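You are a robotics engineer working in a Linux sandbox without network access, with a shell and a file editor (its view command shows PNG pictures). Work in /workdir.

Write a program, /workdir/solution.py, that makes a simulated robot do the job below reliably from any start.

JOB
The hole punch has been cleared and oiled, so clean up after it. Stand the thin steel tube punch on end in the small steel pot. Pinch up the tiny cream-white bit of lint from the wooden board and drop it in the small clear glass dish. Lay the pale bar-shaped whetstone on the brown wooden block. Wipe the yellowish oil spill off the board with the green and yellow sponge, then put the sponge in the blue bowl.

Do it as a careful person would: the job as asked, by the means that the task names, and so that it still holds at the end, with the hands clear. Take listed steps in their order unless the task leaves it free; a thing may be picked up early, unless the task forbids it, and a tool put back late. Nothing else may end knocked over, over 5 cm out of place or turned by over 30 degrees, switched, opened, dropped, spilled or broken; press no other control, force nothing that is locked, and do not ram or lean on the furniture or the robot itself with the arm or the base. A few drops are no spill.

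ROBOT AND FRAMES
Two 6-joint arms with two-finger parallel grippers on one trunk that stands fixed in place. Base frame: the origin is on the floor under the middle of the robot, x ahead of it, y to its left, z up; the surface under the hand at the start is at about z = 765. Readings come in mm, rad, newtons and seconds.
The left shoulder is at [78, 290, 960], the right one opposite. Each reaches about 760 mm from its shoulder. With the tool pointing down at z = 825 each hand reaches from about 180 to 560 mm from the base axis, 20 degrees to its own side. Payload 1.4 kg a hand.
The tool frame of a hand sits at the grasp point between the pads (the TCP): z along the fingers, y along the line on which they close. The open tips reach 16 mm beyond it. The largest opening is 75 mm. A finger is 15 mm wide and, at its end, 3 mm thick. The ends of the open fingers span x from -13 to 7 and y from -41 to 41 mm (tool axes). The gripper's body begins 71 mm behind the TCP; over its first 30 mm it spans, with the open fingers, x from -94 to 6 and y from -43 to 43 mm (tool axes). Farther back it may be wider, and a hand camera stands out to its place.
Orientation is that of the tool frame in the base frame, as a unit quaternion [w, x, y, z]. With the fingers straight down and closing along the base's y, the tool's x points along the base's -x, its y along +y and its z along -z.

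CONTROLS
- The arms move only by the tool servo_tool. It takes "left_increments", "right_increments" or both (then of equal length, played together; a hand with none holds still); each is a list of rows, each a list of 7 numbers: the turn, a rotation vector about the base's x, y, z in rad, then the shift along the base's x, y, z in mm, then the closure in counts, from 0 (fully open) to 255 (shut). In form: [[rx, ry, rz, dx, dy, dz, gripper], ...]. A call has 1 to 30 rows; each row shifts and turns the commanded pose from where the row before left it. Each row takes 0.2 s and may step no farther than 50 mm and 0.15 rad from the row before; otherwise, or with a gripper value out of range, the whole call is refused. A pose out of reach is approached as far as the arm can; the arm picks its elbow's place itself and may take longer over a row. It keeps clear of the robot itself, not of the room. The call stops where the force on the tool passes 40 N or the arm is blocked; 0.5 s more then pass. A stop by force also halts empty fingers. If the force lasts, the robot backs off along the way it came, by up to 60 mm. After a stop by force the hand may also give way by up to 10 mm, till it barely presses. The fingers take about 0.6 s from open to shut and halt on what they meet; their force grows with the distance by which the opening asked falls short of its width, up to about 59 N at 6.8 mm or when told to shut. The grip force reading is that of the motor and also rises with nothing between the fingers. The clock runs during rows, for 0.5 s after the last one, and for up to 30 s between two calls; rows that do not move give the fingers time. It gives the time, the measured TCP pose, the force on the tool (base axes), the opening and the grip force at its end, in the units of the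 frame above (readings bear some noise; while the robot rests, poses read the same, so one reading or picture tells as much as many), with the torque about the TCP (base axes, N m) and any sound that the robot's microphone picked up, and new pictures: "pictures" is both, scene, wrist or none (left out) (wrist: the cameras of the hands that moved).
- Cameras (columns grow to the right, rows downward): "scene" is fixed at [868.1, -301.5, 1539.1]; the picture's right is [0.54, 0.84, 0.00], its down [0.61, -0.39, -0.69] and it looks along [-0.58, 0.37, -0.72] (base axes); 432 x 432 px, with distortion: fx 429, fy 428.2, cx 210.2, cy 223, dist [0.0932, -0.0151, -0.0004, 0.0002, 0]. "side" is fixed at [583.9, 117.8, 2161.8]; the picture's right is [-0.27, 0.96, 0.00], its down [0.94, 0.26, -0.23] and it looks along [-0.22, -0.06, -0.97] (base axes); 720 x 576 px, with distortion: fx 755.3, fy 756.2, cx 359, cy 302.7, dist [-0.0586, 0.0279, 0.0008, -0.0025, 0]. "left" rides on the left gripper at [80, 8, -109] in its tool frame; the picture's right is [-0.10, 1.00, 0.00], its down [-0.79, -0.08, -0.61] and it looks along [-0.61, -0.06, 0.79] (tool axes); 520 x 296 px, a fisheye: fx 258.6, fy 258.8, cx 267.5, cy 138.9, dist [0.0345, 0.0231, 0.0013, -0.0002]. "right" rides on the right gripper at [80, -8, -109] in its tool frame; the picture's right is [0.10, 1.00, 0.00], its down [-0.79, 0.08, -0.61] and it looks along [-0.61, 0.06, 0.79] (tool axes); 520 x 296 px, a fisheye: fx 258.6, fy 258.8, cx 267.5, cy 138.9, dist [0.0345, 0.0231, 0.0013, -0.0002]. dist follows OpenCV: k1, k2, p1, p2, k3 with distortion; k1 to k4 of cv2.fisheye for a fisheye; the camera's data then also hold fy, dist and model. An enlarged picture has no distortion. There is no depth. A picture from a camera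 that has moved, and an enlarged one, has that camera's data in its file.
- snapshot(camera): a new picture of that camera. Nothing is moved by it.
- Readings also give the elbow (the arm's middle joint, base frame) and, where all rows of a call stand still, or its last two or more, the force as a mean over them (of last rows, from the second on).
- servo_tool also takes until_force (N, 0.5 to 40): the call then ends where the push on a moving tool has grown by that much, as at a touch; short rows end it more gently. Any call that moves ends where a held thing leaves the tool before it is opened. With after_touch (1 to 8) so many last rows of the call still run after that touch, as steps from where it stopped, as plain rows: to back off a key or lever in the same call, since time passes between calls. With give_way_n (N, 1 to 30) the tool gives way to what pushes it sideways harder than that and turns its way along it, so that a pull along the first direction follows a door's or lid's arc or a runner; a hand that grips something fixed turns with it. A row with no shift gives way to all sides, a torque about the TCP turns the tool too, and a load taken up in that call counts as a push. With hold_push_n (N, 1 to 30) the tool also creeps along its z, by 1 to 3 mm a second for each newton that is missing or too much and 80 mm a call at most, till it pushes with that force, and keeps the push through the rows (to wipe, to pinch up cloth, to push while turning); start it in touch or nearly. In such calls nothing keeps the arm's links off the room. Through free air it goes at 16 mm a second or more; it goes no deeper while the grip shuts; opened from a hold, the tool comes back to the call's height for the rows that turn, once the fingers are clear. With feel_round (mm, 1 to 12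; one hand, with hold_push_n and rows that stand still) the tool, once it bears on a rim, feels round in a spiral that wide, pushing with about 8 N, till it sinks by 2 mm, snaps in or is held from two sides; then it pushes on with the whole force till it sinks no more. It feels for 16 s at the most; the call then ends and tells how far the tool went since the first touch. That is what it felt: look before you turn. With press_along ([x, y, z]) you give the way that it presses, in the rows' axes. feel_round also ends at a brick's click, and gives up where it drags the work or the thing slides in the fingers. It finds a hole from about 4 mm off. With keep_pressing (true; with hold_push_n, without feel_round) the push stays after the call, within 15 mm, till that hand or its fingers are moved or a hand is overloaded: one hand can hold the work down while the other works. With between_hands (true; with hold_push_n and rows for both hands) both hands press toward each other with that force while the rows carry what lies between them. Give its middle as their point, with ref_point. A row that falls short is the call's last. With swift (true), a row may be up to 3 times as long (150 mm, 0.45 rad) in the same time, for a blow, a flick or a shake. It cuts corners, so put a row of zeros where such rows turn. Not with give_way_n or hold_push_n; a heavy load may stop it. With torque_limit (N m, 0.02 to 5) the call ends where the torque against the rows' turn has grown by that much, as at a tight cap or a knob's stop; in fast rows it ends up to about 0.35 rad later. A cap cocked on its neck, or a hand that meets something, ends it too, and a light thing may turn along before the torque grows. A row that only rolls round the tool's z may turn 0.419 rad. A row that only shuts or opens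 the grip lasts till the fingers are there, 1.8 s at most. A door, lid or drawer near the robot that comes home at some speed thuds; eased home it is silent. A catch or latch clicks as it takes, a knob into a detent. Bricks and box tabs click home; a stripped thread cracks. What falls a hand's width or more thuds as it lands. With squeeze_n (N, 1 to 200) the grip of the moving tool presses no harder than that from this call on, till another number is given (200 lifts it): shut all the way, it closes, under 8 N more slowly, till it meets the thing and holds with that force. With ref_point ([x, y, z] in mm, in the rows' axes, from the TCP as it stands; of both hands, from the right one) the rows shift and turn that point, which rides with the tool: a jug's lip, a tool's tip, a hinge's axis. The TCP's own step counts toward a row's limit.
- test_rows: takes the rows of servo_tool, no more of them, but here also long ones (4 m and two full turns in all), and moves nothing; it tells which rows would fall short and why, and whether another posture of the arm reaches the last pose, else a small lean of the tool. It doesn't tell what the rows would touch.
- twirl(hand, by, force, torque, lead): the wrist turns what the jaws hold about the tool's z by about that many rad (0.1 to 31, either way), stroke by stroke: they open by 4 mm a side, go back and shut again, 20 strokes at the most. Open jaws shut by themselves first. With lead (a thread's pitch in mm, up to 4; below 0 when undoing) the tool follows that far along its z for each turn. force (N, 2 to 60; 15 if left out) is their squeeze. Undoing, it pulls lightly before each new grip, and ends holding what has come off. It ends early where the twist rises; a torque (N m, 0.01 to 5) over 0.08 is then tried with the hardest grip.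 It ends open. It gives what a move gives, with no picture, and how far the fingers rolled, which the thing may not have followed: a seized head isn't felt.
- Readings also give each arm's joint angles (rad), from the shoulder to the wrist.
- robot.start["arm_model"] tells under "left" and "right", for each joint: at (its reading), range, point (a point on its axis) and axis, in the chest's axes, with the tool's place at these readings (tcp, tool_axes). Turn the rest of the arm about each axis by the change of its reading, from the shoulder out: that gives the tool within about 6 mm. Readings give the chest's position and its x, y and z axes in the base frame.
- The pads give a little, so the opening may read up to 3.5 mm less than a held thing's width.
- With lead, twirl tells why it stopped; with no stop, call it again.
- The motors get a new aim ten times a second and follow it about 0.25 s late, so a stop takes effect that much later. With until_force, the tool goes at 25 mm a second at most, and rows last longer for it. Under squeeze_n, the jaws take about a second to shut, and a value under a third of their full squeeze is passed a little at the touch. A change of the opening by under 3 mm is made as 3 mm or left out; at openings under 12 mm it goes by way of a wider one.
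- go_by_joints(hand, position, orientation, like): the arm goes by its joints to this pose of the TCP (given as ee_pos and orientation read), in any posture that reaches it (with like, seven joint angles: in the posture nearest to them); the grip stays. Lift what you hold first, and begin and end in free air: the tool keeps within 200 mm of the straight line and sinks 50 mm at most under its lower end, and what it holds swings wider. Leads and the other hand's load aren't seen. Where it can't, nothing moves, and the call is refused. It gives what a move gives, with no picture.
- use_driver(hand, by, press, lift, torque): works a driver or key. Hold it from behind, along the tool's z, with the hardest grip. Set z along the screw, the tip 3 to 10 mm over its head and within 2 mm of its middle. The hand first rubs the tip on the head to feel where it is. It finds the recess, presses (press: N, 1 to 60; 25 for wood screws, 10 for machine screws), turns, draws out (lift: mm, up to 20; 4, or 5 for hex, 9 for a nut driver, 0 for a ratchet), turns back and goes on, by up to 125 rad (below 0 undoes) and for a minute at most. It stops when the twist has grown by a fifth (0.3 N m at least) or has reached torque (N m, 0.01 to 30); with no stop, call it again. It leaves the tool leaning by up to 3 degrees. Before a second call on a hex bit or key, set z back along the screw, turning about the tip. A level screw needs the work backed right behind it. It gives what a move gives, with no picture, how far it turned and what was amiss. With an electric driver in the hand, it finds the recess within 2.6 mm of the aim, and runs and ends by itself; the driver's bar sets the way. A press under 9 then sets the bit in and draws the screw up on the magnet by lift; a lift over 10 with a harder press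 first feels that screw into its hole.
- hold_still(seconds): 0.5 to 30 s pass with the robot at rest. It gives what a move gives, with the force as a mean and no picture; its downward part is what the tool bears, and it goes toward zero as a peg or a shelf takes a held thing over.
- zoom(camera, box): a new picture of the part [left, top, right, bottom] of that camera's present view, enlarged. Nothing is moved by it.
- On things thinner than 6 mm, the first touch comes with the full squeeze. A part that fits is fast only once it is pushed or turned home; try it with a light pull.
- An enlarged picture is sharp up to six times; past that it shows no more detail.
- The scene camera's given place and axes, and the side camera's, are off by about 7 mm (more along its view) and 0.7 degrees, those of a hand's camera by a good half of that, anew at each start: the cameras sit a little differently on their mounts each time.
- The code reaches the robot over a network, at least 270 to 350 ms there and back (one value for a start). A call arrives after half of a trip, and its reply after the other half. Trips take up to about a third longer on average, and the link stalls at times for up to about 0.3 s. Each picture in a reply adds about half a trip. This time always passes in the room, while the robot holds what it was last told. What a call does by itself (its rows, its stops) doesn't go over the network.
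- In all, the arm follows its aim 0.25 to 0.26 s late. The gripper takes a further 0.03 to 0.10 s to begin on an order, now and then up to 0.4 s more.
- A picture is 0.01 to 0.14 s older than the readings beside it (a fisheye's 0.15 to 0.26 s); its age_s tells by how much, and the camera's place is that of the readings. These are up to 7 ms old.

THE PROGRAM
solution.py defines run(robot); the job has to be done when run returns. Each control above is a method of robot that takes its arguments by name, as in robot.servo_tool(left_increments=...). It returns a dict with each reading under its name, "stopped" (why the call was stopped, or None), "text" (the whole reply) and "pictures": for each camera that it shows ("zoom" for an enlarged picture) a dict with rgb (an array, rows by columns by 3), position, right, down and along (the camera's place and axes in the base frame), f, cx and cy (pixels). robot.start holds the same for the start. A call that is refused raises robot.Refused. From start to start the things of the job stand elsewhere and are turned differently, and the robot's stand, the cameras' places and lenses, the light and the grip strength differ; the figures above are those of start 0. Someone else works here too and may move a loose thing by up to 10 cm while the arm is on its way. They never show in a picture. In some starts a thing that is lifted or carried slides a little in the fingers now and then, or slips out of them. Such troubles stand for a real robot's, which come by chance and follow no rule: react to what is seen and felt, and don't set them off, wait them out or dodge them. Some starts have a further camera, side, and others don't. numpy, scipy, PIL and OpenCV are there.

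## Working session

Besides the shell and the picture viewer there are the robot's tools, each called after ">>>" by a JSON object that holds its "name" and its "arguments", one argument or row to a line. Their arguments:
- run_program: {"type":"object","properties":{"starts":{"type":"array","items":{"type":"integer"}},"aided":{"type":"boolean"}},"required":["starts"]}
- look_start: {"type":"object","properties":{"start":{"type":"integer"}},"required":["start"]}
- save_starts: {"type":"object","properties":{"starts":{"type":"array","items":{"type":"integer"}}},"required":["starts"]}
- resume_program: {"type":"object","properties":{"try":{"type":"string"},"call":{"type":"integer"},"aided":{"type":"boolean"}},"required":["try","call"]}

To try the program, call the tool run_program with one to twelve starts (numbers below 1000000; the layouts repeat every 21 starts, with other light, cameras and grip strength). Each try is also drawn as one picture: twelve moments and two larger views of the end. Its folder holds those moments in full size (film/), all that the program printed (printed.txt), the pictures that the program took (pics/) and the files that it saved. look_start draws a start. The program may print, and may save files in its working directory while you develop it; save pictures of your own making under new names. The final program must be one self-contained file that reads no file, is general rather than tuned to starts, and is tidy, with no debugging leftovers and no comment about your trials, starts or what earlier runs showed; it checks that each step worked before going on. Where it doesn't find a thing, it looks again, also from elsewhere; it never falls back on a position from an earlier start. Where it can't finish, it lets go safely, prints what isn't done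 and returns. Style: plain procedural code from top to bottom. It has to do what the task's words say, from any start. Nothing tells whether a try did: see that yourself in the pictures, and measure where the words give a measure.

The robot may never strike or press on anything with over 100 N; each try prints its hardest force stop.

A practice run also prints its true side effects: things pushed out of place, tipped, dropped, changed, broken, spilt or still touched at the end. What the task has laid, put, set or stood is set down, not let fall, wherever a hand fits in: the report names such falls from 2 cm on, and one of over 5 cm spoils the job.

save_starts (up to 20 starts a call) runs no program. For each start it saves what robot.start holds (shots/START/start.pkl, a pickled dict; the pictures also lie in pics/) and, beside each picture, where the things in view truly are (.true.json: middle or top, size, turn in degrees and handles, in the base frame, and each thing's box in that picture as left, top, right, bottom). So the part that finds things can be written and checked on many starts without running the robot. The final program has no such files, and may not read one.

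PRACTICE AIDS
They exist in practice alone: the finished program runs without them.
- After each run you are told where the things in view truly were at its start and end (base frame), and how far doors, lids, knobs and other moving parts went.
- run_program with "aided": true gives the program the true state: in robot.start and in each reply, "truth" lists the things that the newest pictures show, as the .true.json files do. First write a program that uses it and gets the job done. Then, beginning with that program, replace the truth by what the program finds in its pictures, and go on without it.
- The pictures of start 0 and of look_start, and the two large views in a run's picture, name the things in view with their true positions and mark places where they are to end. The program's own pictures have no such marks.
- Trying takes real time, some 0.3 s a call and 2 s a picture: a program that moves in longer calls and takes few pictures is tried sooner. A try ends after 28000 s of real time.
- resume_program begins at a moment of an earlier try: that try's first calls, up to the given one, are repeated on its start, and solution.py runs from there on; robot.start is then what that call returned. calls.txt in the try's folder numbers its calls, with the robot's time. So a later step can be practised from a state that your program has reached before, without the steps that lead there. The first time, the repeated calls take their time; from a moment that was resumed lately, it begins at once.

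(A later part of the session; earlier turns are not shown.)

```bash
cd /workdir; sed -n 1,420p core.py
```

```text
"""Clean up after the hole punch.

The scene camera maps the board and finds the things on it. Before each grasp and each release the
hand's camera is matched to that map, which tells where the hand truly is. Lengths are in mm,
headings and pitches in degrees, joint angles in rad.
"""
import itertools
from types import SimpleNamespace

import cv2
import numpy as np
from scipy.optimize import least_squares
from scipy.spatial import ConvexHull
from scipy.spatial.transform import Rotation

BOARD = 765.0
WORK_AREA = (170, 770, -470, 540)
UP = np.array([0.0, 0.0, 1.0])

# Height, length and width of each thing, whether it is round, and the least score that counts as seen.
# The things are looked for in this order, the plainest first.
SHAPES = {
    "bowl": (56, 140, 140, True, 0.45),
    "sponge": (32, 88, 58, False, 0.40),
    "block": (22, 118, 68, False, 0.42),
    "pot": (50, 48, 48, True, 0.52),
    "stone": (45, 197, 38, False, 0.45),
    "dish": (17, 53, 53, True, 0.31),
    "oil": (0, 62, 62, True, 0.35),
    "punch": (3, 78, 7, False, 0.40),
    "lint": (3, 8, 8, True, 0.40),
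}

# The things that the hand's camera places better than the map does, and the least score for that.
SEEN_CLOSE = {"punch": 0.22, "lint": 0.24, "sponge": 0.5}

# How each thing is taken and put down, in the job's order.
# pad: the place along the fingers that grips it, at `level` over the board and `shifts` from its middle;
# pitches: the leans of the hand, the best first; widths: the openings that mean it is held;
# rest: the height over the board at which it is let go; it comes from `rise` above and `slant` short of there,
# after a look at the goal from `aside` back along its way.
HANDLING = {
    "punch": SimpleNamespace(goal="pot", pad=12, level=4, shifts=(17,), pitches=(-28, -22, -15, -8, 0),
                             opening=30, squeeze=200, widths=(2, 10), weight=0,
                             rest=21, rise=72, slant=10, aside=75, release=18),
    "lint": SimpleNamespace(goal="dish", pad=13, level=3, shifts=(0,), pitches=(0, 10, 20, 30, 40),
                            opening=27, squeeze=200, widths=(1, 12), weight=0,
                            rest=16, rise=20, slant=0, aside=0, release=24),
    "stone": SimpleNamespace(goal="block", pad=0, level=32, shifts=(0, -8), pitches=range(15, 56, 5),
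                             opening=50, squeeze=200, widths=(25, 48), weight=6.5,
                             rest=22, rise=28, slant=0, aside=75, release=50),
    "sponge": SimpleNamespace(goal="bowl", pad=0, level=27, shifts=(0,), pitches=(10, 0, 20, 30, 40),
                              opening=75, squeeze=12, widths=(15, 66), weight=0,
                              rest=24, rise=52, slant=0, aside=0, release=75),
}

JOINTS = [0, 1, 3, 4, 5, 6]
STIFFNESS = np.array([80, 80, 80, 10, 10, 10]) * 1000.0
ERROR_SPREAD = np.array([0.015, 0.015, 0.015, 0.04, 0.04, 0.05, 10, 10, 4])
PLAY = np.array([0, 0.016, 0.009, 0.008, 0, 0])
LEAST_ELBOW = 0.62


class Setback(Exception):
    """A step went wrong and has to be begun again."""


# ---------------------------------------------------------------- geometry

def unit(yaw):
    a = np.radians(yaw)
    return np.array([np.cos(a), np.sin(a), 0.0])


def facing(heading, pitch):
    """The tool's axes with the fingers down and leaning by `pitch` toward `heading`."""
    return Rotation.from_euler("ZY", [heading, -pitch], degrees=True).as_matrix() @ np.diag([-1.0, 1, -1])


def turned(rotvec):
    return Rotation.from_rotvec(rotvec).as_matrix()


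def turn_between(start, end):
    return Rotation.from_matrix(end @ np.swapaxes(start, -1, -2)).as_rotvec()


def step_between(start, end):
    return np.r_[turn_between(start[1], end[1]), end[0] - start[0]]


def outside(name, yaw, x, y):
    """How far the offsets x, y from a thing's middle lie outside its outline."""
    _, length, width, is_round, _ = SHAPES[name]
    if is_round:
        return np.hypot(x, y) - width / 2
    c, s, _ = unit(yaw)
    return np.maximum(abs(c * x + s * y) - length / 2, abs(c * y - s * x) - width / 2)


def body_of(thing):
    """Points round the top and the foot of a thing."""
    height, length, width, is_round, _ = SHAPES[thing.name]
    if is_round:
        rim = [unit(a) * width / 2 for a in range(0, 360, 20)]
    else:
        rim = [unit(thing.yaw) * u * length + unit(thing.yaw + 90) * v * width
               for u in np.linspace(-0.5, 0.5, 11) for v in (-0.5, 0, 0.5)]
    return np.vstack([thing.top + rim, thing.top + rim - height * UP])


def moved_to(thing, place):
    return SimpleNamespace(name=thing.name, top=np.r_[place[:2], thing.top[2]], yaw=thing.yaw, score=thing.score)


def hand_parts(opening):
    """Points on the two fingers, the gripper's body and its camera, in the tool frame."""
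    profile = ((16, -4, 3), (0, -13, 6), (-15, -30, 10), (-30, -48, 15), (-43, -65, 20), (-55, -80, 24), (-71, -94, 24))
    fingers = [[(x, side * (opening / 2 + y), z) for z, back, thick in profile
                for x in np.linspace(back, 6, 4) for y in (0, thick)] for side in (-1, 1)]
    body = list(itertools.product(np.linspace(-94, 6, 5), np.linspace(-55, 55, 5), (-71, -100, -130)))
    camera = list(itertools.product((35, 65, 96), (-24, 0, 24), (-92, -126)))
    return [np.array(part, float) for part in (*fingers, body, camera)]


def clearance(job, points, places, axes, skip):
    """For each pose, the least distance from the tool's points to the things that are not skipped."""
    world = places[:, None] + points @ np.swapaxes(axes, 1, 2)
    gaps = [np.maximum(outside(t.name, t.yaw, world[..., 0] - t.top[0], world[..., 1] - t.top[1]),
                       world[..., 2] - t.top[2]).min(1)
            for name, t in job.things.items() if name not in (*skip, "oil", "lint")]
    return np.min(gaps + [np.full(len(places), 100.0)], 0)


# ---------------------------------------------------------------- pictures

def project(cam, points):
    d = (np.asarray(points, float) - cam["position"]) @ np.array([cam["right"], cam["down"], cam["along"]]).T
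    depth = np.maximum(d[..., 2], 1e-3)
    x, y = d[..., 0] / depth, d[..., 1] / depth
    k, scale = cam.get("dist"), 1
    if k is not None and cam["model"] == "fisheye":
        r = np.hypot(x, y) + 1e-9
        scale = np.arctan(r) * np.polyval([k[3], k[2], k[1], k[0], 1], np.arctan(r) ** 2) / r
    elif k is not None:
        scale = np.polyval([k[4], k[1], k[0], 1], np.minimum(x * x + y * y, 1.5))
    return np.stack([cam["cx"] + cam["f"] * x * scale, cam["cy"] + cam.get("fy", cam["f"]) * y * scale], -1)


def carried(cam, axes, place):
    """The camera turned by `axes` about the origin and then shifted to `place`."""
    return dict(cam, position=axes @ cam["position"] + place, **{k: axes @ cam[k] for k in ("right", "down", "along")})


def hide(cam, bodies, margin):
    """The camera with these convex bodies, grown by the margin, left out of its view."""
    clear = cam.get("clear", np.ones(cam["rgb"].shape[:2], np.uint8)).copy()
    grow = margin * np.vstack([np.eye(3), -np.eye(3)])
    for body in bodies:
        points = (body[:, None] + grow).reshape(-1, 3)
        points = points[(points - cam["position"]) @ cam["along"] > 5]
        if len(points):
            cv2.fillConvexPoly(clear, cv2.convexHull(project(cam, points).clip(-9999, 9999).astype(np.int32)), 0)
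    return dict(cam, clear=clear)


def around(place, half):
    return (max(place[0] - half, WORK_AREA[0] - 40), min(place[0] + half, WORK_AREA[1] + 40),
            max(place[1] - half, WORK_AREA[2] - 40), min(place[1] + half, WORK_AREA[3] + 40))


def level_grid(area, z, step):
    x, y = np.meshgrid(np.arange(area[0], area[1], step), np.arange(area[2], area[3], step), indexing="ij")
    return np.stack([x, y, np.full(x.shape, float(z))], -1)


def blur(image, sigma):
    return cv2.GaussianBlur(image, (0, 0), sigma)


def top_view(cams, grid):
    """The pictures laid onto a level grid: the logarithms of the colours, and where the grid is seen."""
    total = np.zeros(grid.shape, np.float32)
    weight = np.zeros(grid.shape[:2], np.float32)
    step = grid[1, 0, 0] - grid[0, 0, 0]
    for cam in cams:
        uv = project(cam, grid).astype(np.float32).clip(-9, 9999)
        distance = np.linalg.norm(grid - cam["position"], axis=-1)
        seen = cv2.remap(hide(cam, [], 0)["clear"], uv, None, cv2.INTER_NEAREST)
        seen *= distance < 3.5 * (cam["position"][2] - grid[0, 0, 2])
        if seen.any():
            w = cv2.distanceTransform(seen, cv2.DIST_L2, 3).clip(0, 20)
            smooth = blur(cam["rgb"].astype(np.float32), 0.4 * step * cam["f"] / np.median(distance[seen > 0]))
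            total += w[..., None] * cv2.remap(smooth, uv, None, cv2.INTER_LINEAR, borderMode=cv2.BORDER_REPLICATE)
            weight += w
    return np.log(total / (weight[..., None] + 1e-6) + 10), weight > 0


def against_board(view, seen, board, size):
    """The view less the running median of the board's colours over `size` pixels."""
    board = board & seen if (board & seen).any() else seen
    filled = np.where(board[..., None], view, np.median(view[board], 0))
    median = cv2.medianBlur((filled * 45).round().astype(np.uint8), min(int(size) | 1, 151))
    return ((view - median / 45) * seen[..., None]).astype(np.float32)


def tint(name, view):
    """How much each spot has the colour of the thing: about 1 on it and 0 on the board."""
    r, g, b = view[..., 0], view[..., 1], view[..., 2]
    green, yellow = np.minimum(g - r, g - b + 0.3) / 0.4, (np.minimum(r, g) - b - 0.35) / 0.4
    return {"bowl": (b - r) / 0.6, "sponge": np.maximum(green, yellow.clip(None, 0.6)), "block": (r - g) / 0.15,
            "pot": -g / 0.9, "stone": (b - 0.6 * r) / 0.2, "dish": g, "oil": (2 * g - r - b) / 0.15,
            "punch": (b - r) / 0.15, "lint": np.minimum(r, b) / 0.4}[name]


def edge_field(view, seen, faint):
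    """Edges as complex numbers: twice the gradient's angle, and of length 1 where they are not faint."""
    g = (cv2.Sobel(view, cv2.CV_32F, 0, 1) + 1j * cv2.Sobel(view, cv2.CV_32F, 1, 0)) / 8
    return (g * g).mean(2) / ((abs(g) ** 2).mean(2) + faint ** 2) * cv2.erode(seen.astype(np.uint8), np.ones((3, 3)))


def mean_under(image, kernel):
    """At every place, the image's mean under the kernel; for complex ones, the part that agrees."""
    kernel = kernel / abs(kernel).sum()
    parts = [(image.real, kernel.real)] + [(image.imag, kernel.imag)] * np.iscomplexobj(image)
    return sum(cv2.filter2D(i.astype(np.float32), -1, k.astype(np.float32), borderType=cv2.BORDER_CONSTANT)
               for i, k in parts)


def board_edges(tiles):
    """The edges of the largest wood-coloured region, as half planes."""
    grid = level_grid(WORK_AREA, BOARD, 4)
    view, seen = top_view(tiles, grid)
    view = view - np.median(view[seen], 0)
    wood = seen & (abs(view[..., 0] - view[..., 2]) < 0.15) & (view[..., 1] > -0.6)
    wood = cv2.morphologyEx(wood.astype(np.uint8), cv2.MORPH_OPEN, np.ones((7, 7)))
    _, labels, stats, _ = cv2.connectedComponentsWithStats(cv2.dilate(wood, np.ones((9, 9))))
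    return ConvexHull(grid[(labels == 1 + stats[1:, 4].argmax()) & (wood > 0)][:, :2]).equations


def off_board(job, points):
    return (points[..., :2] @ job.edges[:, :2].T + job.edges[:, 2]).max(-1)


def best_match(job, name, cams, centre, reach, step, yaws, lift):
    """The place and turn within reach of the centre at which the thing's outline and colour fit best."""
    height, length, width, is_round, _ = SHAPES[name]
    grid = level_grid(around(centre, reach + length / 2 + width / 4 + height + 35), BOARD + lift + height, step)
    view, seen = top_view(cams, grid)
    best = SimpleNamespace(name=name, top=centre, yaw=0, score=0.0)
    if not seen.any():
        return best
    edges = edge_field(view, seen, 0.02 if name == "dish" else 0.035)
    board = off_board(job, grid) < 8
    view = against_board(view, seen, board, (30 + 3 * width + 1.5 * length) / step)
    colour = tint(name, view).clip(-0.15, 1.3)
    clutter = np.where(seen, abs(view @ [[0, 3, 0], [0.7, -3, -1.5], [0, 0, 1.5]]).max(2).clip(0, 0.6), 0.12)
    allowed = board & (np.linalg.norm((grid - centre)[..., :2], axis=-1) <= reach)
    eye = cams[0]["position"]
    foot = (eye - centre)[:2] * height / (eye[2] - BOARD - lift)
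    band = 4 + width / 8
    n = int((np.hypot(length, width) / 2 + np.linalg.norm(foot) + max(3 * band, 24)) / step) + 2
    x, y = np.mgrid[-n:n + 1, -n:n + 1] * step
    for yaw in [0] if is_round else yaws:
        c, s, _ = unit(yaw)
        along, across = c * x + s * y, c * y - s * x
        top = outside(name, yaw, x, y)
        taper = 20 if name == "bowl" else 0
        body = np.min([outside(name, yaw, x - t * foot[0], y - t * foot[1]) + t * taper for t in np.linspace(0, 1, 9)], 0)
        normal = np.gradient(top, step, axis=0) + 1j * np.gradient(top, step, axis=1)
        outline = mean_under(edges, normal ** 2 * np.exp(-(top / max(0.8 * step, 0.02 * width + 0.8)) ** 2 / 2))
        if name == "dish":
            spoke = x - 0.55 * foot[0] + 1j * (y - 0.55 * foot[1])
            star = np.exp(8j * np.angle(spoke)) * (abs(spoke) > 4) * (abs(spoke) < 16)
            fine = colour - blur(colour, 2 / step)
            contrast = 1.3 * np.hypot(mean_under(fine, star.real), mean_under(fine, star.imag))
            contrast /= mean_under(abs(fine), abs(star)) + 0.02
        else:
            ring = (body > band / 3) & (body < 4 * band / 3)
            sector = (across > 0) + 2 * (along > 0) * is_round
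            beside = np.array([mean_under(colour, ring * (sector == k) * 1.0) for k in np.unique(sector)])
            contrast = mean_under(colour, (top < 0) * 1.0) - (beside.mean(0) if name == "pot" else beside.max(0))
        score = contrast if name == "oil" else np.sqrt(outline.clip(0) * contrast.clip(0))
        if name == "stone":
            streak = (abs(along) < 50) * (abs(across) < 14) * np.where(abs(across) < 4.5, -2.1, 1)
            score *= 0.7 + 0.3 * (mean_under(view[..., 1], streak) / 0.06).clip(0, 1)
        if name == "punch":
            lengthwise = (edges * np.exp(-2j * np.radians(yaw + 90))).real + 0.5 * ~seen
            ends = [(abs(along - end) < 9) * (abs(across) < 7) * 1.0 for end in (-54, 54)]
            score -= np.max([mean_under(lengthwise, end) for end in ends], 0).clip(0.15) - 0.15
        if name in ("dish", "punch", "lint"):
            score -= 2 * (mean_under(clutter, (body > 0.7 * band) * (body < 3 * band) * 1.0) - 0.1).clip(0)
        at = np.unravel_index((score * allowed).argmax(), score.shape)
        if allowed[at] and score[at] > best.score:
            best = SimpleNamespace(name=name, top=grid[at], yaw=yaw, score=float(score[at]))
    return best


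def find(job, name, cams, near=None, reach=700, lift=0, least=None):
    """The thing as these pictures show it, within reach of where `near` is, or None."""
    centre, yaw = (near.top, near.yaw) if near else (np.array([470, 35, BOARD]), 0)
    step = 1.25 if name in ("dish", "punch", "lint") else 2 if name in ("pot", "oil") else 4
    rough = best_match(job, name, cams, centre, reach, step, yaw + np.arange(-90, 90, 6), lift)
    thing = best_match(job, name, cams, rough.top, 12, min(step, 2), rough.yaw + np.arange(-6, 7, 1.5), lift)
    return thing if max(rough.score, thing.score) >= (least or SHAPES[name][4]) else None


def grain(cams, grid):
    """The fine texture of the top view, and where it is seen."""
    view, seen = top_view(cams, grid)
    w = seen.astype(np.float32)
    fine, coarse = (blur(view.mean(2) * w, s) / (blur(w, s) + 1e-4) for s in (0.7, 5))
    return np.tanh((fine - coarse) * w / 0.08), seen


def matching_spots(cam, tiles, grid, half, search, stride):
    """Spots of the board as the camera places them, and where the same spots lie on the map."""
    mine, seen = grain([cam], grid)
    mapped, known = grain(tiles, grid)
    mapped = cv2.copyMakeBorder(mapped, search, search, search, search, cv2.BORDER_CONSTANT)
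    step = grid[1, 0, 0] - grid[0, 0, 0]
    pairs = []
    for i, j in itertools.product(range(half, grid.shape[0] - half, stride), range(half, grid.shape[1] - half, stride)):
        patch = np.s_[i - half:i + half + 1, j - half:j + half + 1]
        if (seen[patch] & known[patch]).mean() < 0.85:
            continue
        fit = cv2.matchTemplate(mapped[i - half:i + half + 2 * search + 1, j - half:j + half + 2 * search + 1],
                                mine[patch], cv2.TM_CCOEFF_NORMED)
        _, peak, _, (b, a) = cv2.minMaxLoc(fit)
        if peak > 0.4 and 0 < a < 2 * search and 0 < b < 2 * search:
            da, db = ((lo - hi) / (2 * (lo + hi - 2 * peak) - 1e-9)
                      for lo, hi in ((fit[a - 1, b], fit[a + 1, b]), (fit[a, b - 1], fit[a, b + 1])))
            pairs.append((grid[i, j], grid[i, j] + step * np.array([a + da - search, b + db - search, 0])))
    return np.array(pairs)


def register(lens, place, axes, tiles):
    """The shift and turn of the tool that make its camera's picture agree with the map, or None."""
    def camera(change):
        return carried(lens, turned(change[3:]) @ axes, place + change[:3])

    change = np.zeros(6)
    area = around(place + 70 * axes[:, 2], 230 + (place[2] - BOARD) / 2)
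    for step, half, search, stride, tolerance in ((2.5, 12, 26, 5, 4), (2.5, 12, 8, 6, 2.5), (1.25, 18, 5, 10, 1.5)):
        pairs = matching_spots(camera(change), tiles, level_grid(area, BOARD, step), half, search, stride)
        if len(pairs) < 20:
            return None
        agree = cv2.findHomography(pairs[:, 0, :2], pairs[:, 1, :2], cv2.RANSAC, tolerance, maxIters=3000)[1]
        pairs = pairs[agree.ravel() > 0]
        if len(pairs) < 20:
            return None
        pixels = project(camera(change), pairs[:, 0])
        change = least_squares(lambda c: np.r_[(project(camera(c), pairs[:, 1]) - pixels).ravel(), c[:3] / 6, c[3:] * 40],
                               change, loss="soft_l1", x_scale=[2] * 3 + [0.01] * 3).x
    return change if len(pairs) >= 35 else None


def lens_shift(lens):
    """How far the camera truly sits from its given place, by the outline of the open fingers, and a score."""
    outer = ((40.3, 12), (41.3, 10), (42.2, 5), (43, 0), (44, -5), (45, -10), (46.7, -15), (48.5, -20), (50.5, -25),
             (52.5, -30))
    inner = ((36.2, 10), (35.2, 5), (34.2, 0), (33.2, -5))
    pairs = ([((y - 1.2, z), (y + 1.2, z)) for y, z in outer] + [((y + 1.2, z), (y - 1.2, z)) for y, z in inner]
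             + [((38.6, 12), (38.6, 17.5))] * 4)
    points = np.array([[(6, side * pair[k][0], pair[k][1]) for side in (-1, 1) for pair in pairs] for k in (0, 1)])
    light = blur(np.log(lens["rgb"].mean(2).astype(np.float32) + 10), 0.6)
    axes = np.array([lens["right"], lens["down"], lens["along"]])
    shift = np.zeros(3)
    for across, along in ((np.arange(-11, 11.1, 0.5), np.arange(-10, 11, 2)), (np.arange(-0.6, 0.7, 0.2), np.arange(-2, 2.1, 0.5))):
        trials = shift + np.array(list(itertools.product(across, across, along))) @ axes
        on, off = (cv2.remap(light, uv, None, cv2.INTER_LINEAR)
                   for uv in project(lens, points[:, None] - trials[None, :, None]).astype(np.float32))
        scores = (off - on).clip(-0.3, 0.9).mean(1)
        shift = trials[scores.argmax()]
    return shift, scores.max()


# ---------------------------------------------------------------- the arms

def make_arm(start, side):
    model = start["arm_model"][side]
    chest = np.array(start["chest position"])
    axes = np.array(model["axis"])[JOINTS]
    limits = np.array(model["range"])[JOINTS] + [0.04, -0.04]
    limits[2, 0] = LEAST_ELBOW
    return SimpleNamespace(side=side, sign=1 if side == "left" else -1, at=np.array(model["at"])[JOINTS], limits=limits,
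                           pivots=np.array(model["point"])[JOINTS] + chest, axes=axes / np.linalg.norm(axes, axis=1)[:, None],
                           tcp=np.array(model["tcp"]) + chest, tool=Rotation.from_matrix(np.array(model["tool_axes"]).T).as_matrix(),
                           error=np.zeros(9), mount=np.zeros(3), mount_score=0.45, opening=75, weight=0, load=None)


def forward(arm, q):
    """For rows of joint angles: the tool's places and axes, the Jacobians and the joints' places."""
    turn, shift = np.eye(3)[None], np.zeros((len(q), 3))
    axes, pivots = [], []
    for i in range(6):
        pivots.append(turn @ arm.pivots[i] + shift)
        turn = turn @ turned(np.outer(q[:, i] - arm.at[i], arm.axes[i]))
        shift = pivots[i] - turn @ arm.pivots[i]
        axes.append(turn @ arm.axes[i])
    places, axes, pivots = turn @ arm.tcp + shift, np.stack(axes, 1), np.stack(pivots, 1)
    jacobians = np.concatenate([np.cross(axes, places[:, None] - pivots), axes], 2).transpose(0, 2, 1)
    return places, turn @ arm.tool, jacobians, pivots


def inverse(arm, places, axes):
    """The joint readings that bring the tool nearest to these poses on the map, and what they miss by."""
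    q = np.tile(arm.at, (len(places), 1))
    scale = np.array([1, 1, 1, 400, 400, 400])
    for _ in range(30):
        at, turn, jacobians, _ = forward(arm, q + arm.error[:6])
        miss = np.hstack([places - arm.error[6:] - at, turn_between(turn, axes)]) * scale
        jacobians = jacobians * scale[:, None]
        pull = (miss[:, None] @ jacobians)[:, 0]
        free = np.where(pull < 0, q > arm.limits[:, 0], q < arm.limits[:, 1])
        jacobians = jacobians * free[:, None]
        step = np.linalg.solve(jacobians.transpose(0, 2, 1) @ jacobians + 25 * np.eye(6), (pull * free)[..., None])[..., 0]
        q = np.clip(q + step / np.maximum(1, abs(step).max(1, keepdims=True) / 0.4), *arm.limits.T)
    return q, np.linalg.norm(miss, axis=1)
```

```bash
cd /workdir; sed -n 420,720p core.py
```

```text
def joints(job, arm):
    return np.array(job.now[arm.side + "_joint angles"])[None, JOINTS]


def pose(job, arm):
    """Where the tool truly is on the map, as far as is known."""
    places, axes, _, _ = forward(arm, joints(job, arm) + arm.error[:6])
    return places[0] + arm.error[6:], axes[0]


def bearing(arm, place):
    return np.degrees(np.arctan2(place[1] - arm.pivots[0, 1], place[0] - arm.pivots[0, 0]))


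def tool_points(arm, opening, load):
    return np.vstack(hand_parts(opening) + ([load.points] if load else []))


def command_for(arm, q):
    """The pose to ask for so that the soft joints come to rest at q under the weight in the hand."""
    places, axes, _, _ = forward(arm, q + forward(arm, q)[2][:, 2] * arm.weight / STIFFNESS)
    return places[0], axes[0]


def servo(job, arm, steps, **options):
    """Play these turns and shifts; a stop by force or a lost load is a setback."""
    rows = [[*map(float, step), round(255 * (1 - arm.opening / 75))] for step in steps]
    for first in range(0, len(rows), 30):
        job.now = job.robot.servo_tool(**{arm.side + "_increments": rows[first:first + 30]}, **options)
        if arm.load and job.now[arm.side + "_width"] < HANDLING[arm.load.name].widths[0]:
            name, arm.load, arm.weight = arm.load.name, None, 0
            job.things[name] = moved_to(job.things[name], pose(job, arm)[0])
            raise Setback(f"the {name} left the fingers")
        if job.now["stopped"]:
            arm.weight = 0
            raise Setback(job.now["stopped"])


def move(job, arm, place, axes, speed=40, resting=False):
    """Go straight to a pose, by `speed` mm a row, bearing the load unless it is resting on something.

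    A joint that works against gravity is led beyond its aim by the play that friction gives it, and then eased.
    """
    now, goal = joints(job, arm), inverse(arm, place[None], axes[None])[0]
    start = command_for(arm, now)
    arm.weight = HANDLING[arm.load.name].weight if arm.load and not resting else 0
    upward = np.sign(forward(arm, goal)[2][:, 2]) * (PLAY > 0)
    rising = upward * (goal - now) > 0.001
    peak = command_for(arm, goal + rising * upward * (PLAY + 0.002 * arm.weight))
    step = step_between(start, peak)
    rows = int(max(np.linalg.norm(step[3:]) / speed, np.linalg.norm(step[:3]) / (0.04 + speed / 400))) + 1
    ease = [np.zeros(6), np.zeros(6), step_between(peak, command_for(arm, goal))] if rising.any() else []
    servo(job, arm, [step / rows] * rows + ease)


def lift(job, arm, height, speed):
    """Go straight up to a height, and make up for what the soft joints leave of the way."""
    place, axes = pose(job, arm)
    for _ in range(3):
        move(job, arm, np.r_[place[:2], height], axes, speed)
        if pose(job, arm)[0][2] > height - 8:
            break


def lower(job, arm, place, axes, heights):
    """Come down on a place by stages; each makes up for what the joints' friction left of the one before."""
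    for height in heights:
        for _ in range(2):
            move(job, arm, np.r_[place[:2], min(place[2] + height, pose(job, arm)[0][2])], axes, 10)
            miss = pose(job, arm)[0] - place - height * UP
            if np.linalg.norm(miss[:2]) < 3.5 and miss[2] < 5:
                break


def touch_down(job, arm, place, axes):
    """From just above a place on the board, go on down until the board stops the tool."""
    move(job, arm, place - 4 * UP, axes, 7)
    for _ in range(5):
        height = pose(job, arm)[0][2]
        servo(job, arm, [[0, 0, 0, 0, 0, -4]])
        if height - pose(job, arm)[0][2] < 1.5 and height < place[2] + 9:
            break


def set_down(job, arm, place, axes):
    """Go the last bit down and cease to bear the load, of which the joints' friction bears a part already."""
    arm.weight *= 0.7
    move(job, arm, place, axes, 8, resting=True)


def grip(job, arm, opening, **options):
    arm.opening = opening
    servo(job, arm, np.zeros((3, 6)), **options)


def travel(job, arm, place, axes):
    """Go to a pose by the lowest way that keeps clear of the board and the things on it."""
    start, start_axes = pose(job, arm)
    points = tool_points(arm, job.now[arm.side + "_width"], arm.load)
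    share = np.linspace(0, 1, 30)[:, None]
    turns = turned(share * turn_between(start_axes, axes)) @ start_axes
    for height in np.arange(min(start[2], place[2]), 1000, 10):
        first, last = (np.r_[p[:2], max(p[2], height)] for p in (start, place))
        way = first + share * (last - first)
        lowest = (way[:, 2:] + turns[:, 2] @ points.T).min()
        if lowest > BOARD + 25 and clearance(job, points, way, turns, [arm.load.name] if arm.load else []).min() > 20:
            break
    speed = 18 if arm.weight else 28 if arm.load else 40
    if first[2] > start[2] + 3:
        lift(job, arm, first[2], speed)
    move(job, arm, last, axes, speed)
    if last[2] > place[2] + 3:
        move(job, arm, place, axes, speed)


def park(job, arm):
    """Take the arm out of the scene camera's view of the board."""
    place = arm.pivots[0] * [1, 1, 0] + 260 * unit(55 * arm.sign) + (BOARD + 195) * UP
    if np.linalg.norm(pose(job, arm)[0] - place) > 60:
        travel(job, arm, place, facing(55 * arm.sign, 15))


# ---------------------------------------------------------------- looking

def scene_pictures(job, area, span):
    """Enlarged pictures, each about `span` mm wide, that cover the area, with the robot left out of them."""
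    cam = job.robot.start["pictures"]["scene"]
    size = np.array(cam["rgb"].shape[1::-1])
    grid = level_grid(area, BOARD + 20, 20).reshape(-1, 3)
    uv = project(cam, grid)
    uv = uv[((uv >= 0) & (uv < size)).all(1)]
    if len(uv) < 10:
        return []
    low, extent = uv.min(0), np.ptp(uv, axis=0)
    counts = np.ceil(extent / (span * cam["f"] / np.linalg.norm(grid.mean(0) - cam["position"]))).astype(int)
    side = int((extent / counts).max()) + 4
    pictures = []
    for corner in itertools.product(*(np.linspace(a, a + b - side, n) for a, b, n in zip(low, extent, counts))):
        left, top = np.clip(corner, 0, size - side).astype(int).tolist()
        if ((uv > [left, top]) & (uv < [left + side, top + side])).all(1).sum() > 8:
            pictures.append(job.robot.zoom(camera="scene", box=[left, top, left + side, top + side])["pictures"]["zoom"])
    for arm in job.arms:
        place, axes = pose(job, arm)
        pivots = forward(arm, joints(job, arm) + arm.error[:6])[3][0] + arm.error[6:]
        links = [pivots[i:i + 2] for i in range(5)]
        hand = [place + part @ axes.T for part in hand_parts(job.now[arm.side + "_width"])]
        load = [place + arm.load.points @ axes.T] if arm.load else []
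        pictures = [hide(hide(hide(picture, links, 65), hand, 7), load, 12) for picture in pictures]
    return pictures


def hand_picture(job, arm, picture=None):
    """A picture of the hand's camera, placed on the map; what that takes corrects the arm's model."""
    picture = picture or job.robot.snapshot(camera=arm.side)["pictures"][arm.side]
    read_axes = Rotation.from_quat(np.roll(job.now[arm.side + "_orientation"], -1)).as_matrix()
    lens = carried(picture, read_axes.T, -read_axes.T @ job.now[arm.side + "_ee_pos"])
    width = job.now[arm.side + "_width"]
    if width > 74:
        shift, score = lens_shift(lens)
        if score > arm.mount_score:
            arm.mount, arm.mount_score = shift, score
    lens = hide(carried(lens, np.eye(3), arm.mount), hand_parts(width)[:3] + ([arm.load.points] if arm.load else []), 4)
    change = register(lens, *pose(job, arm), job.tiles)
    if change is not None:
        effect = np.hstack([forward(arm, joints(job, arm) + arm.error[:6])[2][0], np.eye(6, 3)]) * ERROR_SPREAD
        noise = np.diag([0.5, 0.5, 0.5, 0.003, 0.003, 0.003]) ** 2
        arm.error = arm.error + ERROR_SPREAD * (effect.T @ np.linalg.solve(effect @ effect.T + noise, change))
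    place, axes = pose(job, arm)
    return carried(lens, axes, place)


def without_others(job, cams, names):
    bodies = [body_of(job.things[name]) for name in names if name in job.things and name != "oil"]
    return [hide(cam, bodies, 7) for cam in cams]


def plainer_than(job, name):
    """The things that could be taken for this one, and those that are already put away."""
    order = list(SHAPES)
    return [other for other in order if other != name and (order.index(other) < order.index(name) or other in job.done)]


def survey(job):
    """Map the board afresh with the arms out of the way."""
    for arm in job.arms:
        try:
            park(job, arm)
        except Setback as trouble:
            print("While clearing the view:", trouble)
    job.tiles = scene_pictures(job, WORK_AREA, 330)
    if job.edges is None:
        job.edges, job.first_tiles = board_edges(job.tiles), job.tiles


def changes(job):
    """The map divided by the first map, plain grey where nothing has changed, without what is already put away."""
    bodies = [body_of(things[name]) for things in (job.first_seen, job.things) for name in job.done - {"oil"}]
    return [hide(dict(now, rgb=(130 * (now["rgb"] + 10.0) / (first["rgb"] + 10.0) - 10).clip(0, 255),
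                      clear=now["clear"] & first["clear"]), bodies, 10) for now, first in zip(job.tiles, job.first_tiles)]


def find_again(job, old, cams, reach):
    """A thing that was seen before. What looked just so on the first map, where it did not lie, is something else."""
    before = [hide(cam, [body_of(job.first_seen[old.name])], 7) for cam in job.first_tiles]
    for _ in range(3):
        new = find(job, old.name, cams, old, reach)
        if not new or not find(job, old.name, before, new, 4, 0, 0.65 * new.score):
            return new
        cams = [hide(cam, [body_of(new)], 3) for cam in cams]
    return None


def find_all(job):
    """Find on the map what is still to be dealt with."""
    for name in SHAPES:
        if name not in job.done and not (name == "oil" and name in job.things):
            old = job.things.pop(name, None)
            cams = without_others(job, job.tiles, plainer_than(job, name))
            new = find_again(job, old, cams, 140) if old else find(job, name, cams)
            if old and not new and name in HANDLING:
                new = find(job, name, changes(job), old, 700, 0, 0.15 if name == "lint" else 0.33)
            if old and not new:
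                new = find_again(job, old, cams, 700)
            if new:
                job.things[name] = new
                job.first_seen.setdefault(name, new)


def search(job, name):
    """Look over the board with the hands' cameras for a thing that the scene camera does not show."""
    best = None
    for arm in job.arms:
        for heading, distance in itertools.product((15, -25, -60), (250, 400)):
            if best and best.score > 1.5 * SHAPES[name][4]:
                break
            place = arm.pivots[0] * [1, 1, 0] + distance * unit(heading * arm.sign) + (BOARD + 150) * UP
            travel(job, arm, place, facing(heading * arm.sign, 10))
            cams = without_others(job, [hand_picture(job, arm)], plainer_than(job, name))
            least = 0.8 * SHAPES[name][4] if name == "punch" else None
            thing = find_again(job, job.first_seen[name], cams, 700) if name in job.first_seen else find(job, name, cams, least=least)
            if thing and (not best or thing.score > best.score):
                best = thing
        park(job, arm)
    if not best:
        raise Setback(f"the {name} is nowhere to be seen")
    job.things[name] = best
    job.first_seen.setdefault(name, best)


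def is_where_mapped(job, thing, cams):
    """Whether the part of the thing that these pictures show fits its picture on the map best without a shift."""
    _, length, width, _, _ = SHAPES[thing.name]
    step = 1.25 if length < 80 else 2
    grid = level_grid(around(thing.top, length / 2 + 110), thing.top[2], step)
    (mapped, known), (now, seen) = grain(job.tiles, grid), grain(cams, grid)
    body = known & (outside(thing.name, thing.yaw, grid[..., 0] - thing.top[0], grid[..., 1] - thing.top[1]) < 4)
    if not body.any():
        return False
    x, y, w, h = cv2.boundingRect(body.astype(np.uint8))
    share, product, power_now, power_mapped = (
        cv2.matchTemplate(np.float32(image), np.float32(kernel * body)[y:y + h, x:x + w], cv2.TM_CCORR) / body.sum()
        for image, kernel in ((seen, 1), (now, mapped), (now ** 2, 1), (seen, mapped ** 2)))
    fit = product / np.sqrt((power_now * power_mapped).clip(1e-6)) * share.clip(0) ** 0.25 * (share > 0.1)
    _, peak, _, at = cv2.minMaxLoc(fit)
    return peak > 0.25 and step * np.hypot(at[0] - x, at[1] - y) < 3 + width / 16


def seems_moved(job, arm, name):
    """Look at the thing from where the hand is, and tell whether it seems to have left its place on the map.

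    A thing that the hand hides may seem so as well; once it has been looked at afresh, its place is trusted.
    """
    old = job.things[name]
    close = without_others(job, [hand_picture(job, arm)], plainer_than(job, name))
    new = name in SEEN_CLOSE and find(job, name, close, old, 12, 0, SEEN_CLOSE[name])
    if new and abs(new.yaw - old.yaw) < 25:
        job.things[name] = new
        return False
    if name in job.doubted or is_where_mapped(job, old, scene_pictures(job, around(old.top, 150), 480)):
        return False
    job.doubted.add(name)
    return True


def renew_first_map(job, name):
    """If this goal has been moved, let the present map be the one that later maps are compared with."""
    if np.linalg.norm(job.things[name].top - job.first_seen[name].top) > 10:
        job.first_tiles = job.tiles
        job.first_seen.update(job.things)


# ---------------------------------------------------------------- planning

def strain(job, arm, poses, rise, points, skip):
    """The cost of each pose: out of reach there or `rise` above, nearly stretched out, or close to things."""
    places, axes = (np.array(part) for part in zip(*poses))
    q, miss = inverse(arm, np.vstack([places, places + rise * UP]), np.vstack([axes, axes]))
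    cost = 2 * miss.clip(0, 50) + 5 * (0.95 - q[:, 2]).clip(0) + 5 * (abs(q[:, 5]) - 1.6).clip(0)
    gap = clearance(job, points, places, axes, skip)
```

```bash
cd /workdir; sed -n 720,1005p core.py
```

```text
    gap = clearance(job, points, places, axes, skip)
    return cost.reshape(2, -1).max(0) + 0.06 * (25 - gap).clip(0) + 0.4 * (5 - gap).clip(0)


def grasp_pose(thing, turn, pitch, shift):
    how = HANDLING[thing.name]
    axes = facing(thing.yaw + turn, pitch)
    return np.r_[thing.top[:2], BOARD + how.level] + shift * unit(thing.yaw + turn) - how.pad * axes[:, 2], axes


def as_load(thing, place, axes):
    """The thing as the hand holds it at this pose: its points, and the one that is to go to the goal."""
    heading = np.degrees(np.arctan2(-axes[0, 1], axes[1, 1]))
    anchor = np.r_[thing.top[:2], BOARD]
    if thing.name == "punch":
        anchor += 3 * UP - 17 * unit(heading)
    anchor = (anchor - place) @ axes
    return SimpleNamespace(name=thing.name, points=(body_of(thing) - place) @ axes - [0, anchor[1], 0],
                           anchor=anchor * [1, 0, 1], pitch=np.degrees(np.arctan2(axes[:, 2] @ unit(heading), -axes[2, 2])),
                           taken=(place, axes))


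def release_pose(job, arm, load):
    """The best pose in which to let go of the load at its goal, and its cost."""
    how = HANDLING[load.name]
    goal = job.things[how.goal]
    pitches = {"punch": (55, 48), "lint": (10, 20, 30, 40, 50), "stone": (load.pitch,),
               "sponge": (load.pitch, load.pitch + 10, load.pitch + 20, load.pitch - 10)}[load.name]
    offsets = {"punch": (6,), "stone": (0, -7, -14, -21)}.get(load.name, (0,))
    ahead = bearing(arm, goal.top)
    poses, costs = [], []
    for swing, pitch, offset in itertools.product(range(-45, 46, 9), pitches, offsets):
        axes = facing(ahead + swing, pitch)
        poses.append((np.r_[goal.top[:2], BOARD + how.rest] + offset * unit(ahead) - axes @ load.anchor, axes))
        askew = abs(unit(ahead + swing) @ unit(goal.yaw + 90)) if load.name == "stone" else 0
        costs.append(0.005 * abs(swing) + 0.05 * abs(pitch - pitches[0]) + 0.1 * abs(offset - offsets[0]) + 0.4 * askew)
    costs += strain(job, arm, poses, how.rise, tool_points(arm, how.release, load), (load.name, how.goal))
    return poses[costs.argmin()], costs.min()


def choose_grasp(job, name):
    """The arm and the grasp with which the thing is best taken and brought to its goal.

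    The hands take turns at the lint: a crumb that does not hold one way round may hold the other.
    """
    thing, how = job.things[name], HANDLING[name]
    turns = range(-360, 361, 15 if name == "lint" else 180)
    options = []
    for arm in job.arms:
        grasps = [g for g in itertools.product(turns, how.pitches, how.shifts) if abs(thing.yaw + g[0]) <= 110]
        costs = strain(job, arm, [grasp_pose(thing, *g) for g in grasps], 40, tool_points(arm, how.opening, None), (name,))
        for (turn, pitch, shift), cost in zip(grasps, costs):
            cost += (0.025 if name == "stone" else 0.08) * abs(pitch - how.pitches[0]) + 0.1 * abs(shift - how.shifts[0])
            cost += name == "lint" and arm is job.last_arm
            options.append((cost + 0.005 * abs(thing.yaw + turn - bearing(arm, thing.top)), arm, (turn, pitch, shift)))
    best = (25, None, None)
    for cost, arm, grasp in sorted(options, key=lambda option: option[0])[:60]:
        if cost < best[0]:
            cost += release_pose(job, arm, as_load(thing, *grasp_pose(thing, *grasp)))[1]
            best = min(best, (cost, arm, grasp), key=lambda option: option[0])
    if best[1] is None:
        raise Setback(f"the {name} or the {how.goal} is out of reach")
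    return best[1:]


# ---------------------------------------------------------------- the steps

def pick_up(job, name):
    """Take the thing and lift it off the board; returns the arm that holds it."""
    how = HANDLING[name]
    arm, grasp = choose_grasp(job, name)
    for approach, height in ((travel, 90), (move, 40)):
        place, axes = grasp_pose(job.things[name], *grasp)
        approach(job, arm, place + height * UP, axes)
        if seems_moved(job, arm, name):
            raise Setback(f"the {name} seems to have been moved")
    place, axes = grasp_pose(job.things[name], *grasp)
    arm.opening = how.opening
    if how.pad:
        lower(job, arm, place, axes, (22, 10))
        touch_down(job, arm, place, axes)
    else:
        lower(job, arm, place, axes, (30, 14, 0))
        if pose(job, arm)[0][2] > place[2] + 9:
            raise Setback(f"the fingers do not go down beside the {name}")
    job.last_arm = arm
    grip(job, arm, 0, squeeze_n=how.squeeze)
    if not how.widths[0] <= job.now[arm.side + "_width"] <= how.widths[1]:
        raise Setback(f"the {name} is not between the fingers")
    place, axes = pose(job, arm)
    arm.load = as_load(job.things[name], place, axes)
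    lift(job, arm, place[2] + 35, 12)
    return arm


def let_go(job, arm, opening):
    """Open the fingers and draw them back."""
    arm.load = None
    grip(job, arm, opening)
    place, axes = pose(job, arm)
    move(job, arm, place - 45 * axes[:, 2] + 20 * UP, axes, 15)
    arm.opening = 75


def look_again(job, arm, name):
    """Carry the load back to where it was taken, and find its goal anew."""
    place, axes = arm.load.taken
    travel(job, arm, place + 35 * UP, axes)
    job.tiles = scene_pictures(job, WORK_AREA, 330)
    old = job.things.pop(name)
    others = [other for other in plainer_than(job, name) if other != arm.load.name]
    new = find_again(job, old, without_others(job, job.tiles, others), 140)
    if not new or new.score < 0.8 * old.score:
        raise Setback(f"the {name} is not plain to see")
    job.things[name] = new
    renew_first_map(job, name)


def put_down(job, arm):
    """Bring the load over its goal, lower it and let go."""
    name, how = arm.load.name, HANDLING[arm.load.name]
    while True:
        (place, axes), cost = release_pose(job, arm, arm.load)
        if cost > 25:
            raise Setback(f"the {how.goal} is out of reach")
        entry = place - how.slant * unit(bearing(arm, place))
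        back = (arm.load.taken[0] - place) * [1, 1, 0]
        travel(job, arm, entry + back * min(1, how.aside / np.linalg.norm(back)) + (how.rise + 8) * UP, axes)
        if not seems_moved(job, arm, how.goal):
            break
        look_again(job, arm, how.goal)
    lower(job, arm, entry, axes, [how.rise])
    hand_picture(job, arm)
    lower(job, arm, entry, axes, [how.rise / 2])
    set_down(job, arm, place, axes)
    if how.weight and abs(pose(job, arm)[0][2] - place[2]) > 15:
        raise Setback(f"the {name} does not come to rest on the {how.goal}")
    let_go(job, arm, how.release)
    job.things[name] = moved_to(job.things[name], job.things[how.goal].top)


def oil_spots(job, cams):
    """The square millimetres of the spill that still have the colour of oil, and the share of it that is in view."""
    spill = job.things["oil"].top
    grid = level_grid(around(spill, 130), BOARD, 1)
    view, seen = top_view(without_others(job, cams, ["bowl"]), grid)
    distance = np.linalg.norm(grid - spill, axis=-1)
    if not seen.any():
        return np.zeros((0, 3)), 0
    colour = blur(tint("oil", against_board(view, seen, off_board(job, grid) < 0, 150)), 1.5)
    seen &= cv2.dilate(colour, np.ones((11, 11))) < 2.5
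    return grid[seen & (colour > 0.55) & (distance < 50)], seen[distance < 42].mean()


def is_clean(spots, in_view):
    return len(spots) < 12 and in_view > 0.8


def wipe(job, arm):
    """Rub the sponge over the spill, there and back, until the scene camera shows no more oil."""
    centre = job.things["oil"].top
    eye = job.robot.start["pictures"]["scene"]["position"]
    away = (centre - eye) * [1, 1, 0] / np.linalg.norm((centre - eye)[:2])
    points = tool_points(arm, job.now[arm.side + "_width"], arm.load)
    for _ in range(5):
        ways = []
        for swing, side in itertools.product(range(-60, 61, 15), (1, -1)):
            heading = bearing(arm, centre) + swing
            axes = facing(heading, arm.load.pitch)
            spots = np.array([centre + u * unit(heading) + side * v * unit(heading + 90)
                              for u, v in ((-13, 68), (-13, -55), (13, -55), (13, 55))])
            poses = [(spot - axes @ arm.load.anchor, axes) for spot in spots]
            cost = strain(job, arm, poses, 30, points, ("sponge",)).max() + 0.1 * (off_board(job, spots) + 50).clip(0).max()
            ways.append((cost + 0.004 * abs(swing), [place for place, _ in poses], axes))
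        _, places, axes = min(ways, key=lambda way: way[0])
        travel(job, arm, places[0] + 25 * UP, axes)
        lower(job, arm, places[0], axes, (8,))
        move(job, arm, places[0] - 5 * UP, axes, 6)
        steps = [np.r_[0, 0, 0, (b - a) / n] for a, b, n in zip(places, places[1:], (12, 3, 11)) for _ in range(n)]
        servo(job, arm, steps, hold_push_n=5, press_along=[0, 0, -1])
        move(job, arm, pose(job, arm)[0] + 30 * UP, axes, 12)
        for height in (90, 140):
            travel(job, arm, job.things["oil"].top + 25 * away + height * UP - axes @ arm.load.anchor, axes)
            left, in_view = oil_spots(job, scene_pictures(job, around(job.things["oil"].top, 110), 480))
            if in_view > 0.95:
                break
        if is_clean(left, in_view):
            job.done.add("oil")
            return
        centre = left.mean(0) if len(left) else centre


def recover(job, name):
    """After a setback: put back what a hand still holds, and get the fingers open and off the board."""
    for arm in job.arms:
        try:
            if arm.load:
                place, axes = arm.load.taken
                travel(job, arm, place + 30 * UP, axes)
                lower(job, arm, place, axes, (20, 10))
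                set_down(job, arm, place, axes)
        except Setback as trouble:
            print("While putting back:", trouble)
        try:
            if arm.opening < 75 or pose(job, arm)[0][2] < BOARD + 80:
                let_go(job, arm, arm.opening or np.clip(job.now[arm.side + "_width"] + 15, HANDLING[name].release, 75))
        except Setback as trouble:
            print("While drawing back:", trouble)


def rod_in_pot(job):
    """Whether something shows in the mouth of the pot that was not there on the first map."""
    def mouth(tiles, top):
        grid = level_grid((top[0] - 45, top[0] + 45, top[1] - 45, top[1] + 45), top[2], 0.6)[:150, :150]
        return blur(top_view(tiles, grid)[0].mean(2), 0.8).astype(float)

    top = job.things["pot"].top
    before = mouth(job.first_tiles, job.first_seen["pot"].top)
    (dy, dx), _ = cv2.phaseCorrelate(before.copy(), mouth(job.tiles, top), cv2.createHanningWindow((150, 150), cv2.CV_64F))
    after = mouth(job.tiles, top + 0.6 * np.array([dx, dy, 0]))
    after -= np.median(after - before)
    change = np.maximum(after - cv2.dilate(before, np.ones((3, 3))), cv2.erode(before, np.ones((3, 3))) - after)
    return (change[np.hypot(*np.mgrid[-75:75, -75:75]) < 43] > 0.15).sum() > 42


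def is_in_place(job, name):
    """Whether the thing was brought near its goal and the map shows it in or on it; if so, both are noted as done."""
    goal = job.things.get(HANDLING[name].goal)
    if goal is None or name not in job.things:
        return False
    if outside(goal.name, goal.yaw, *(job.things[name].top - goal.top)[:2]) > 40:
        return False
    shifted = name != "stone" and find(job, goal.name, job.tiles, goal, 120, 0, 0.65 * goal.score)
    if shifted and np.linalg.norm(shifted.top - goal.top) > 25:
        goal = job.things[goal.name] = shifted
    if name == "punch":
        thing = rod_in_pot(job) and SimpleNamespace(name="pot", top=goal.top + 35 * UP, yaw=0)
    else:
        cams, lift, least, spare = {"lint": (changes(job), 6, 0.2, -6), "stone": (job.tiles, 22, 0.4, -9),
                                    "sponge": (job.tiles, 19, 0.3, -30)}[name]
        thing = find(job, name, cams, goal, 45, lift, least)
        if thing and outside(goal.name, goal.yaw, *(thing.top - goal.top)[:2]) > spare:
            thing = None
    if thing:
        job.things[name] = thing
        job.done |= {name, HANDLING[name].goal}
    return bool(thing)


def run(robot):
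    job = SimpleNamespace(robot=robot, now=robot.start, things={}, first_seen={}, done=set(), doubted=set(), edges=None,
                          arms=[make_arm(robot.start, side) for side in ("left", "right")], last_arm=None)
    survey(job)
    job.now, parked = robot.start, job.now
    for arm in job.arms:
        hand_picture(job, arm, robot.start["pictures"][arm.side])
    job.now = parked
    for name, how in HANDLING.items():
        for _ in range(8):
            try:
                find_all(job)
                to_wipe = name == "sponge" and "oil" not in job.done
                for needed in [how.goal, name] + ["oil"] * to_wipe:
                    if needed not in job.things:
                        search(job, needed)
                renew_first_map(job, how.goal)
                arm = pick_up(job, name)
                if to_wipe:
                    wipe(job, arm)
                try:
                    put_down(job, arm)
                except Setback as trouble:
                    if not arm.load or how.goal not in job.things:
                        raise
                    print(f"Second try at putting the {name} down: {trouble}")
                    put_down(job, arm)
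            except (Setback, robot.Refused) as trouble:
                print(f"Setback with the {name}: {trouble}")
                recover(job, name)
            survey(job)
            if is_in_place(job, name):
                break
    undone = [f"the {name} is not at the {how.goal}" for name, how in HANDLING.items() if name not in job.done]
    if "oil" not in job.things or not is_clean(*oil_spots(job, job.tiles)):
        undone.append("the oil is not wiped up")
    print("Not done: " + "; ".join(undone) if undone else "All done.")
```

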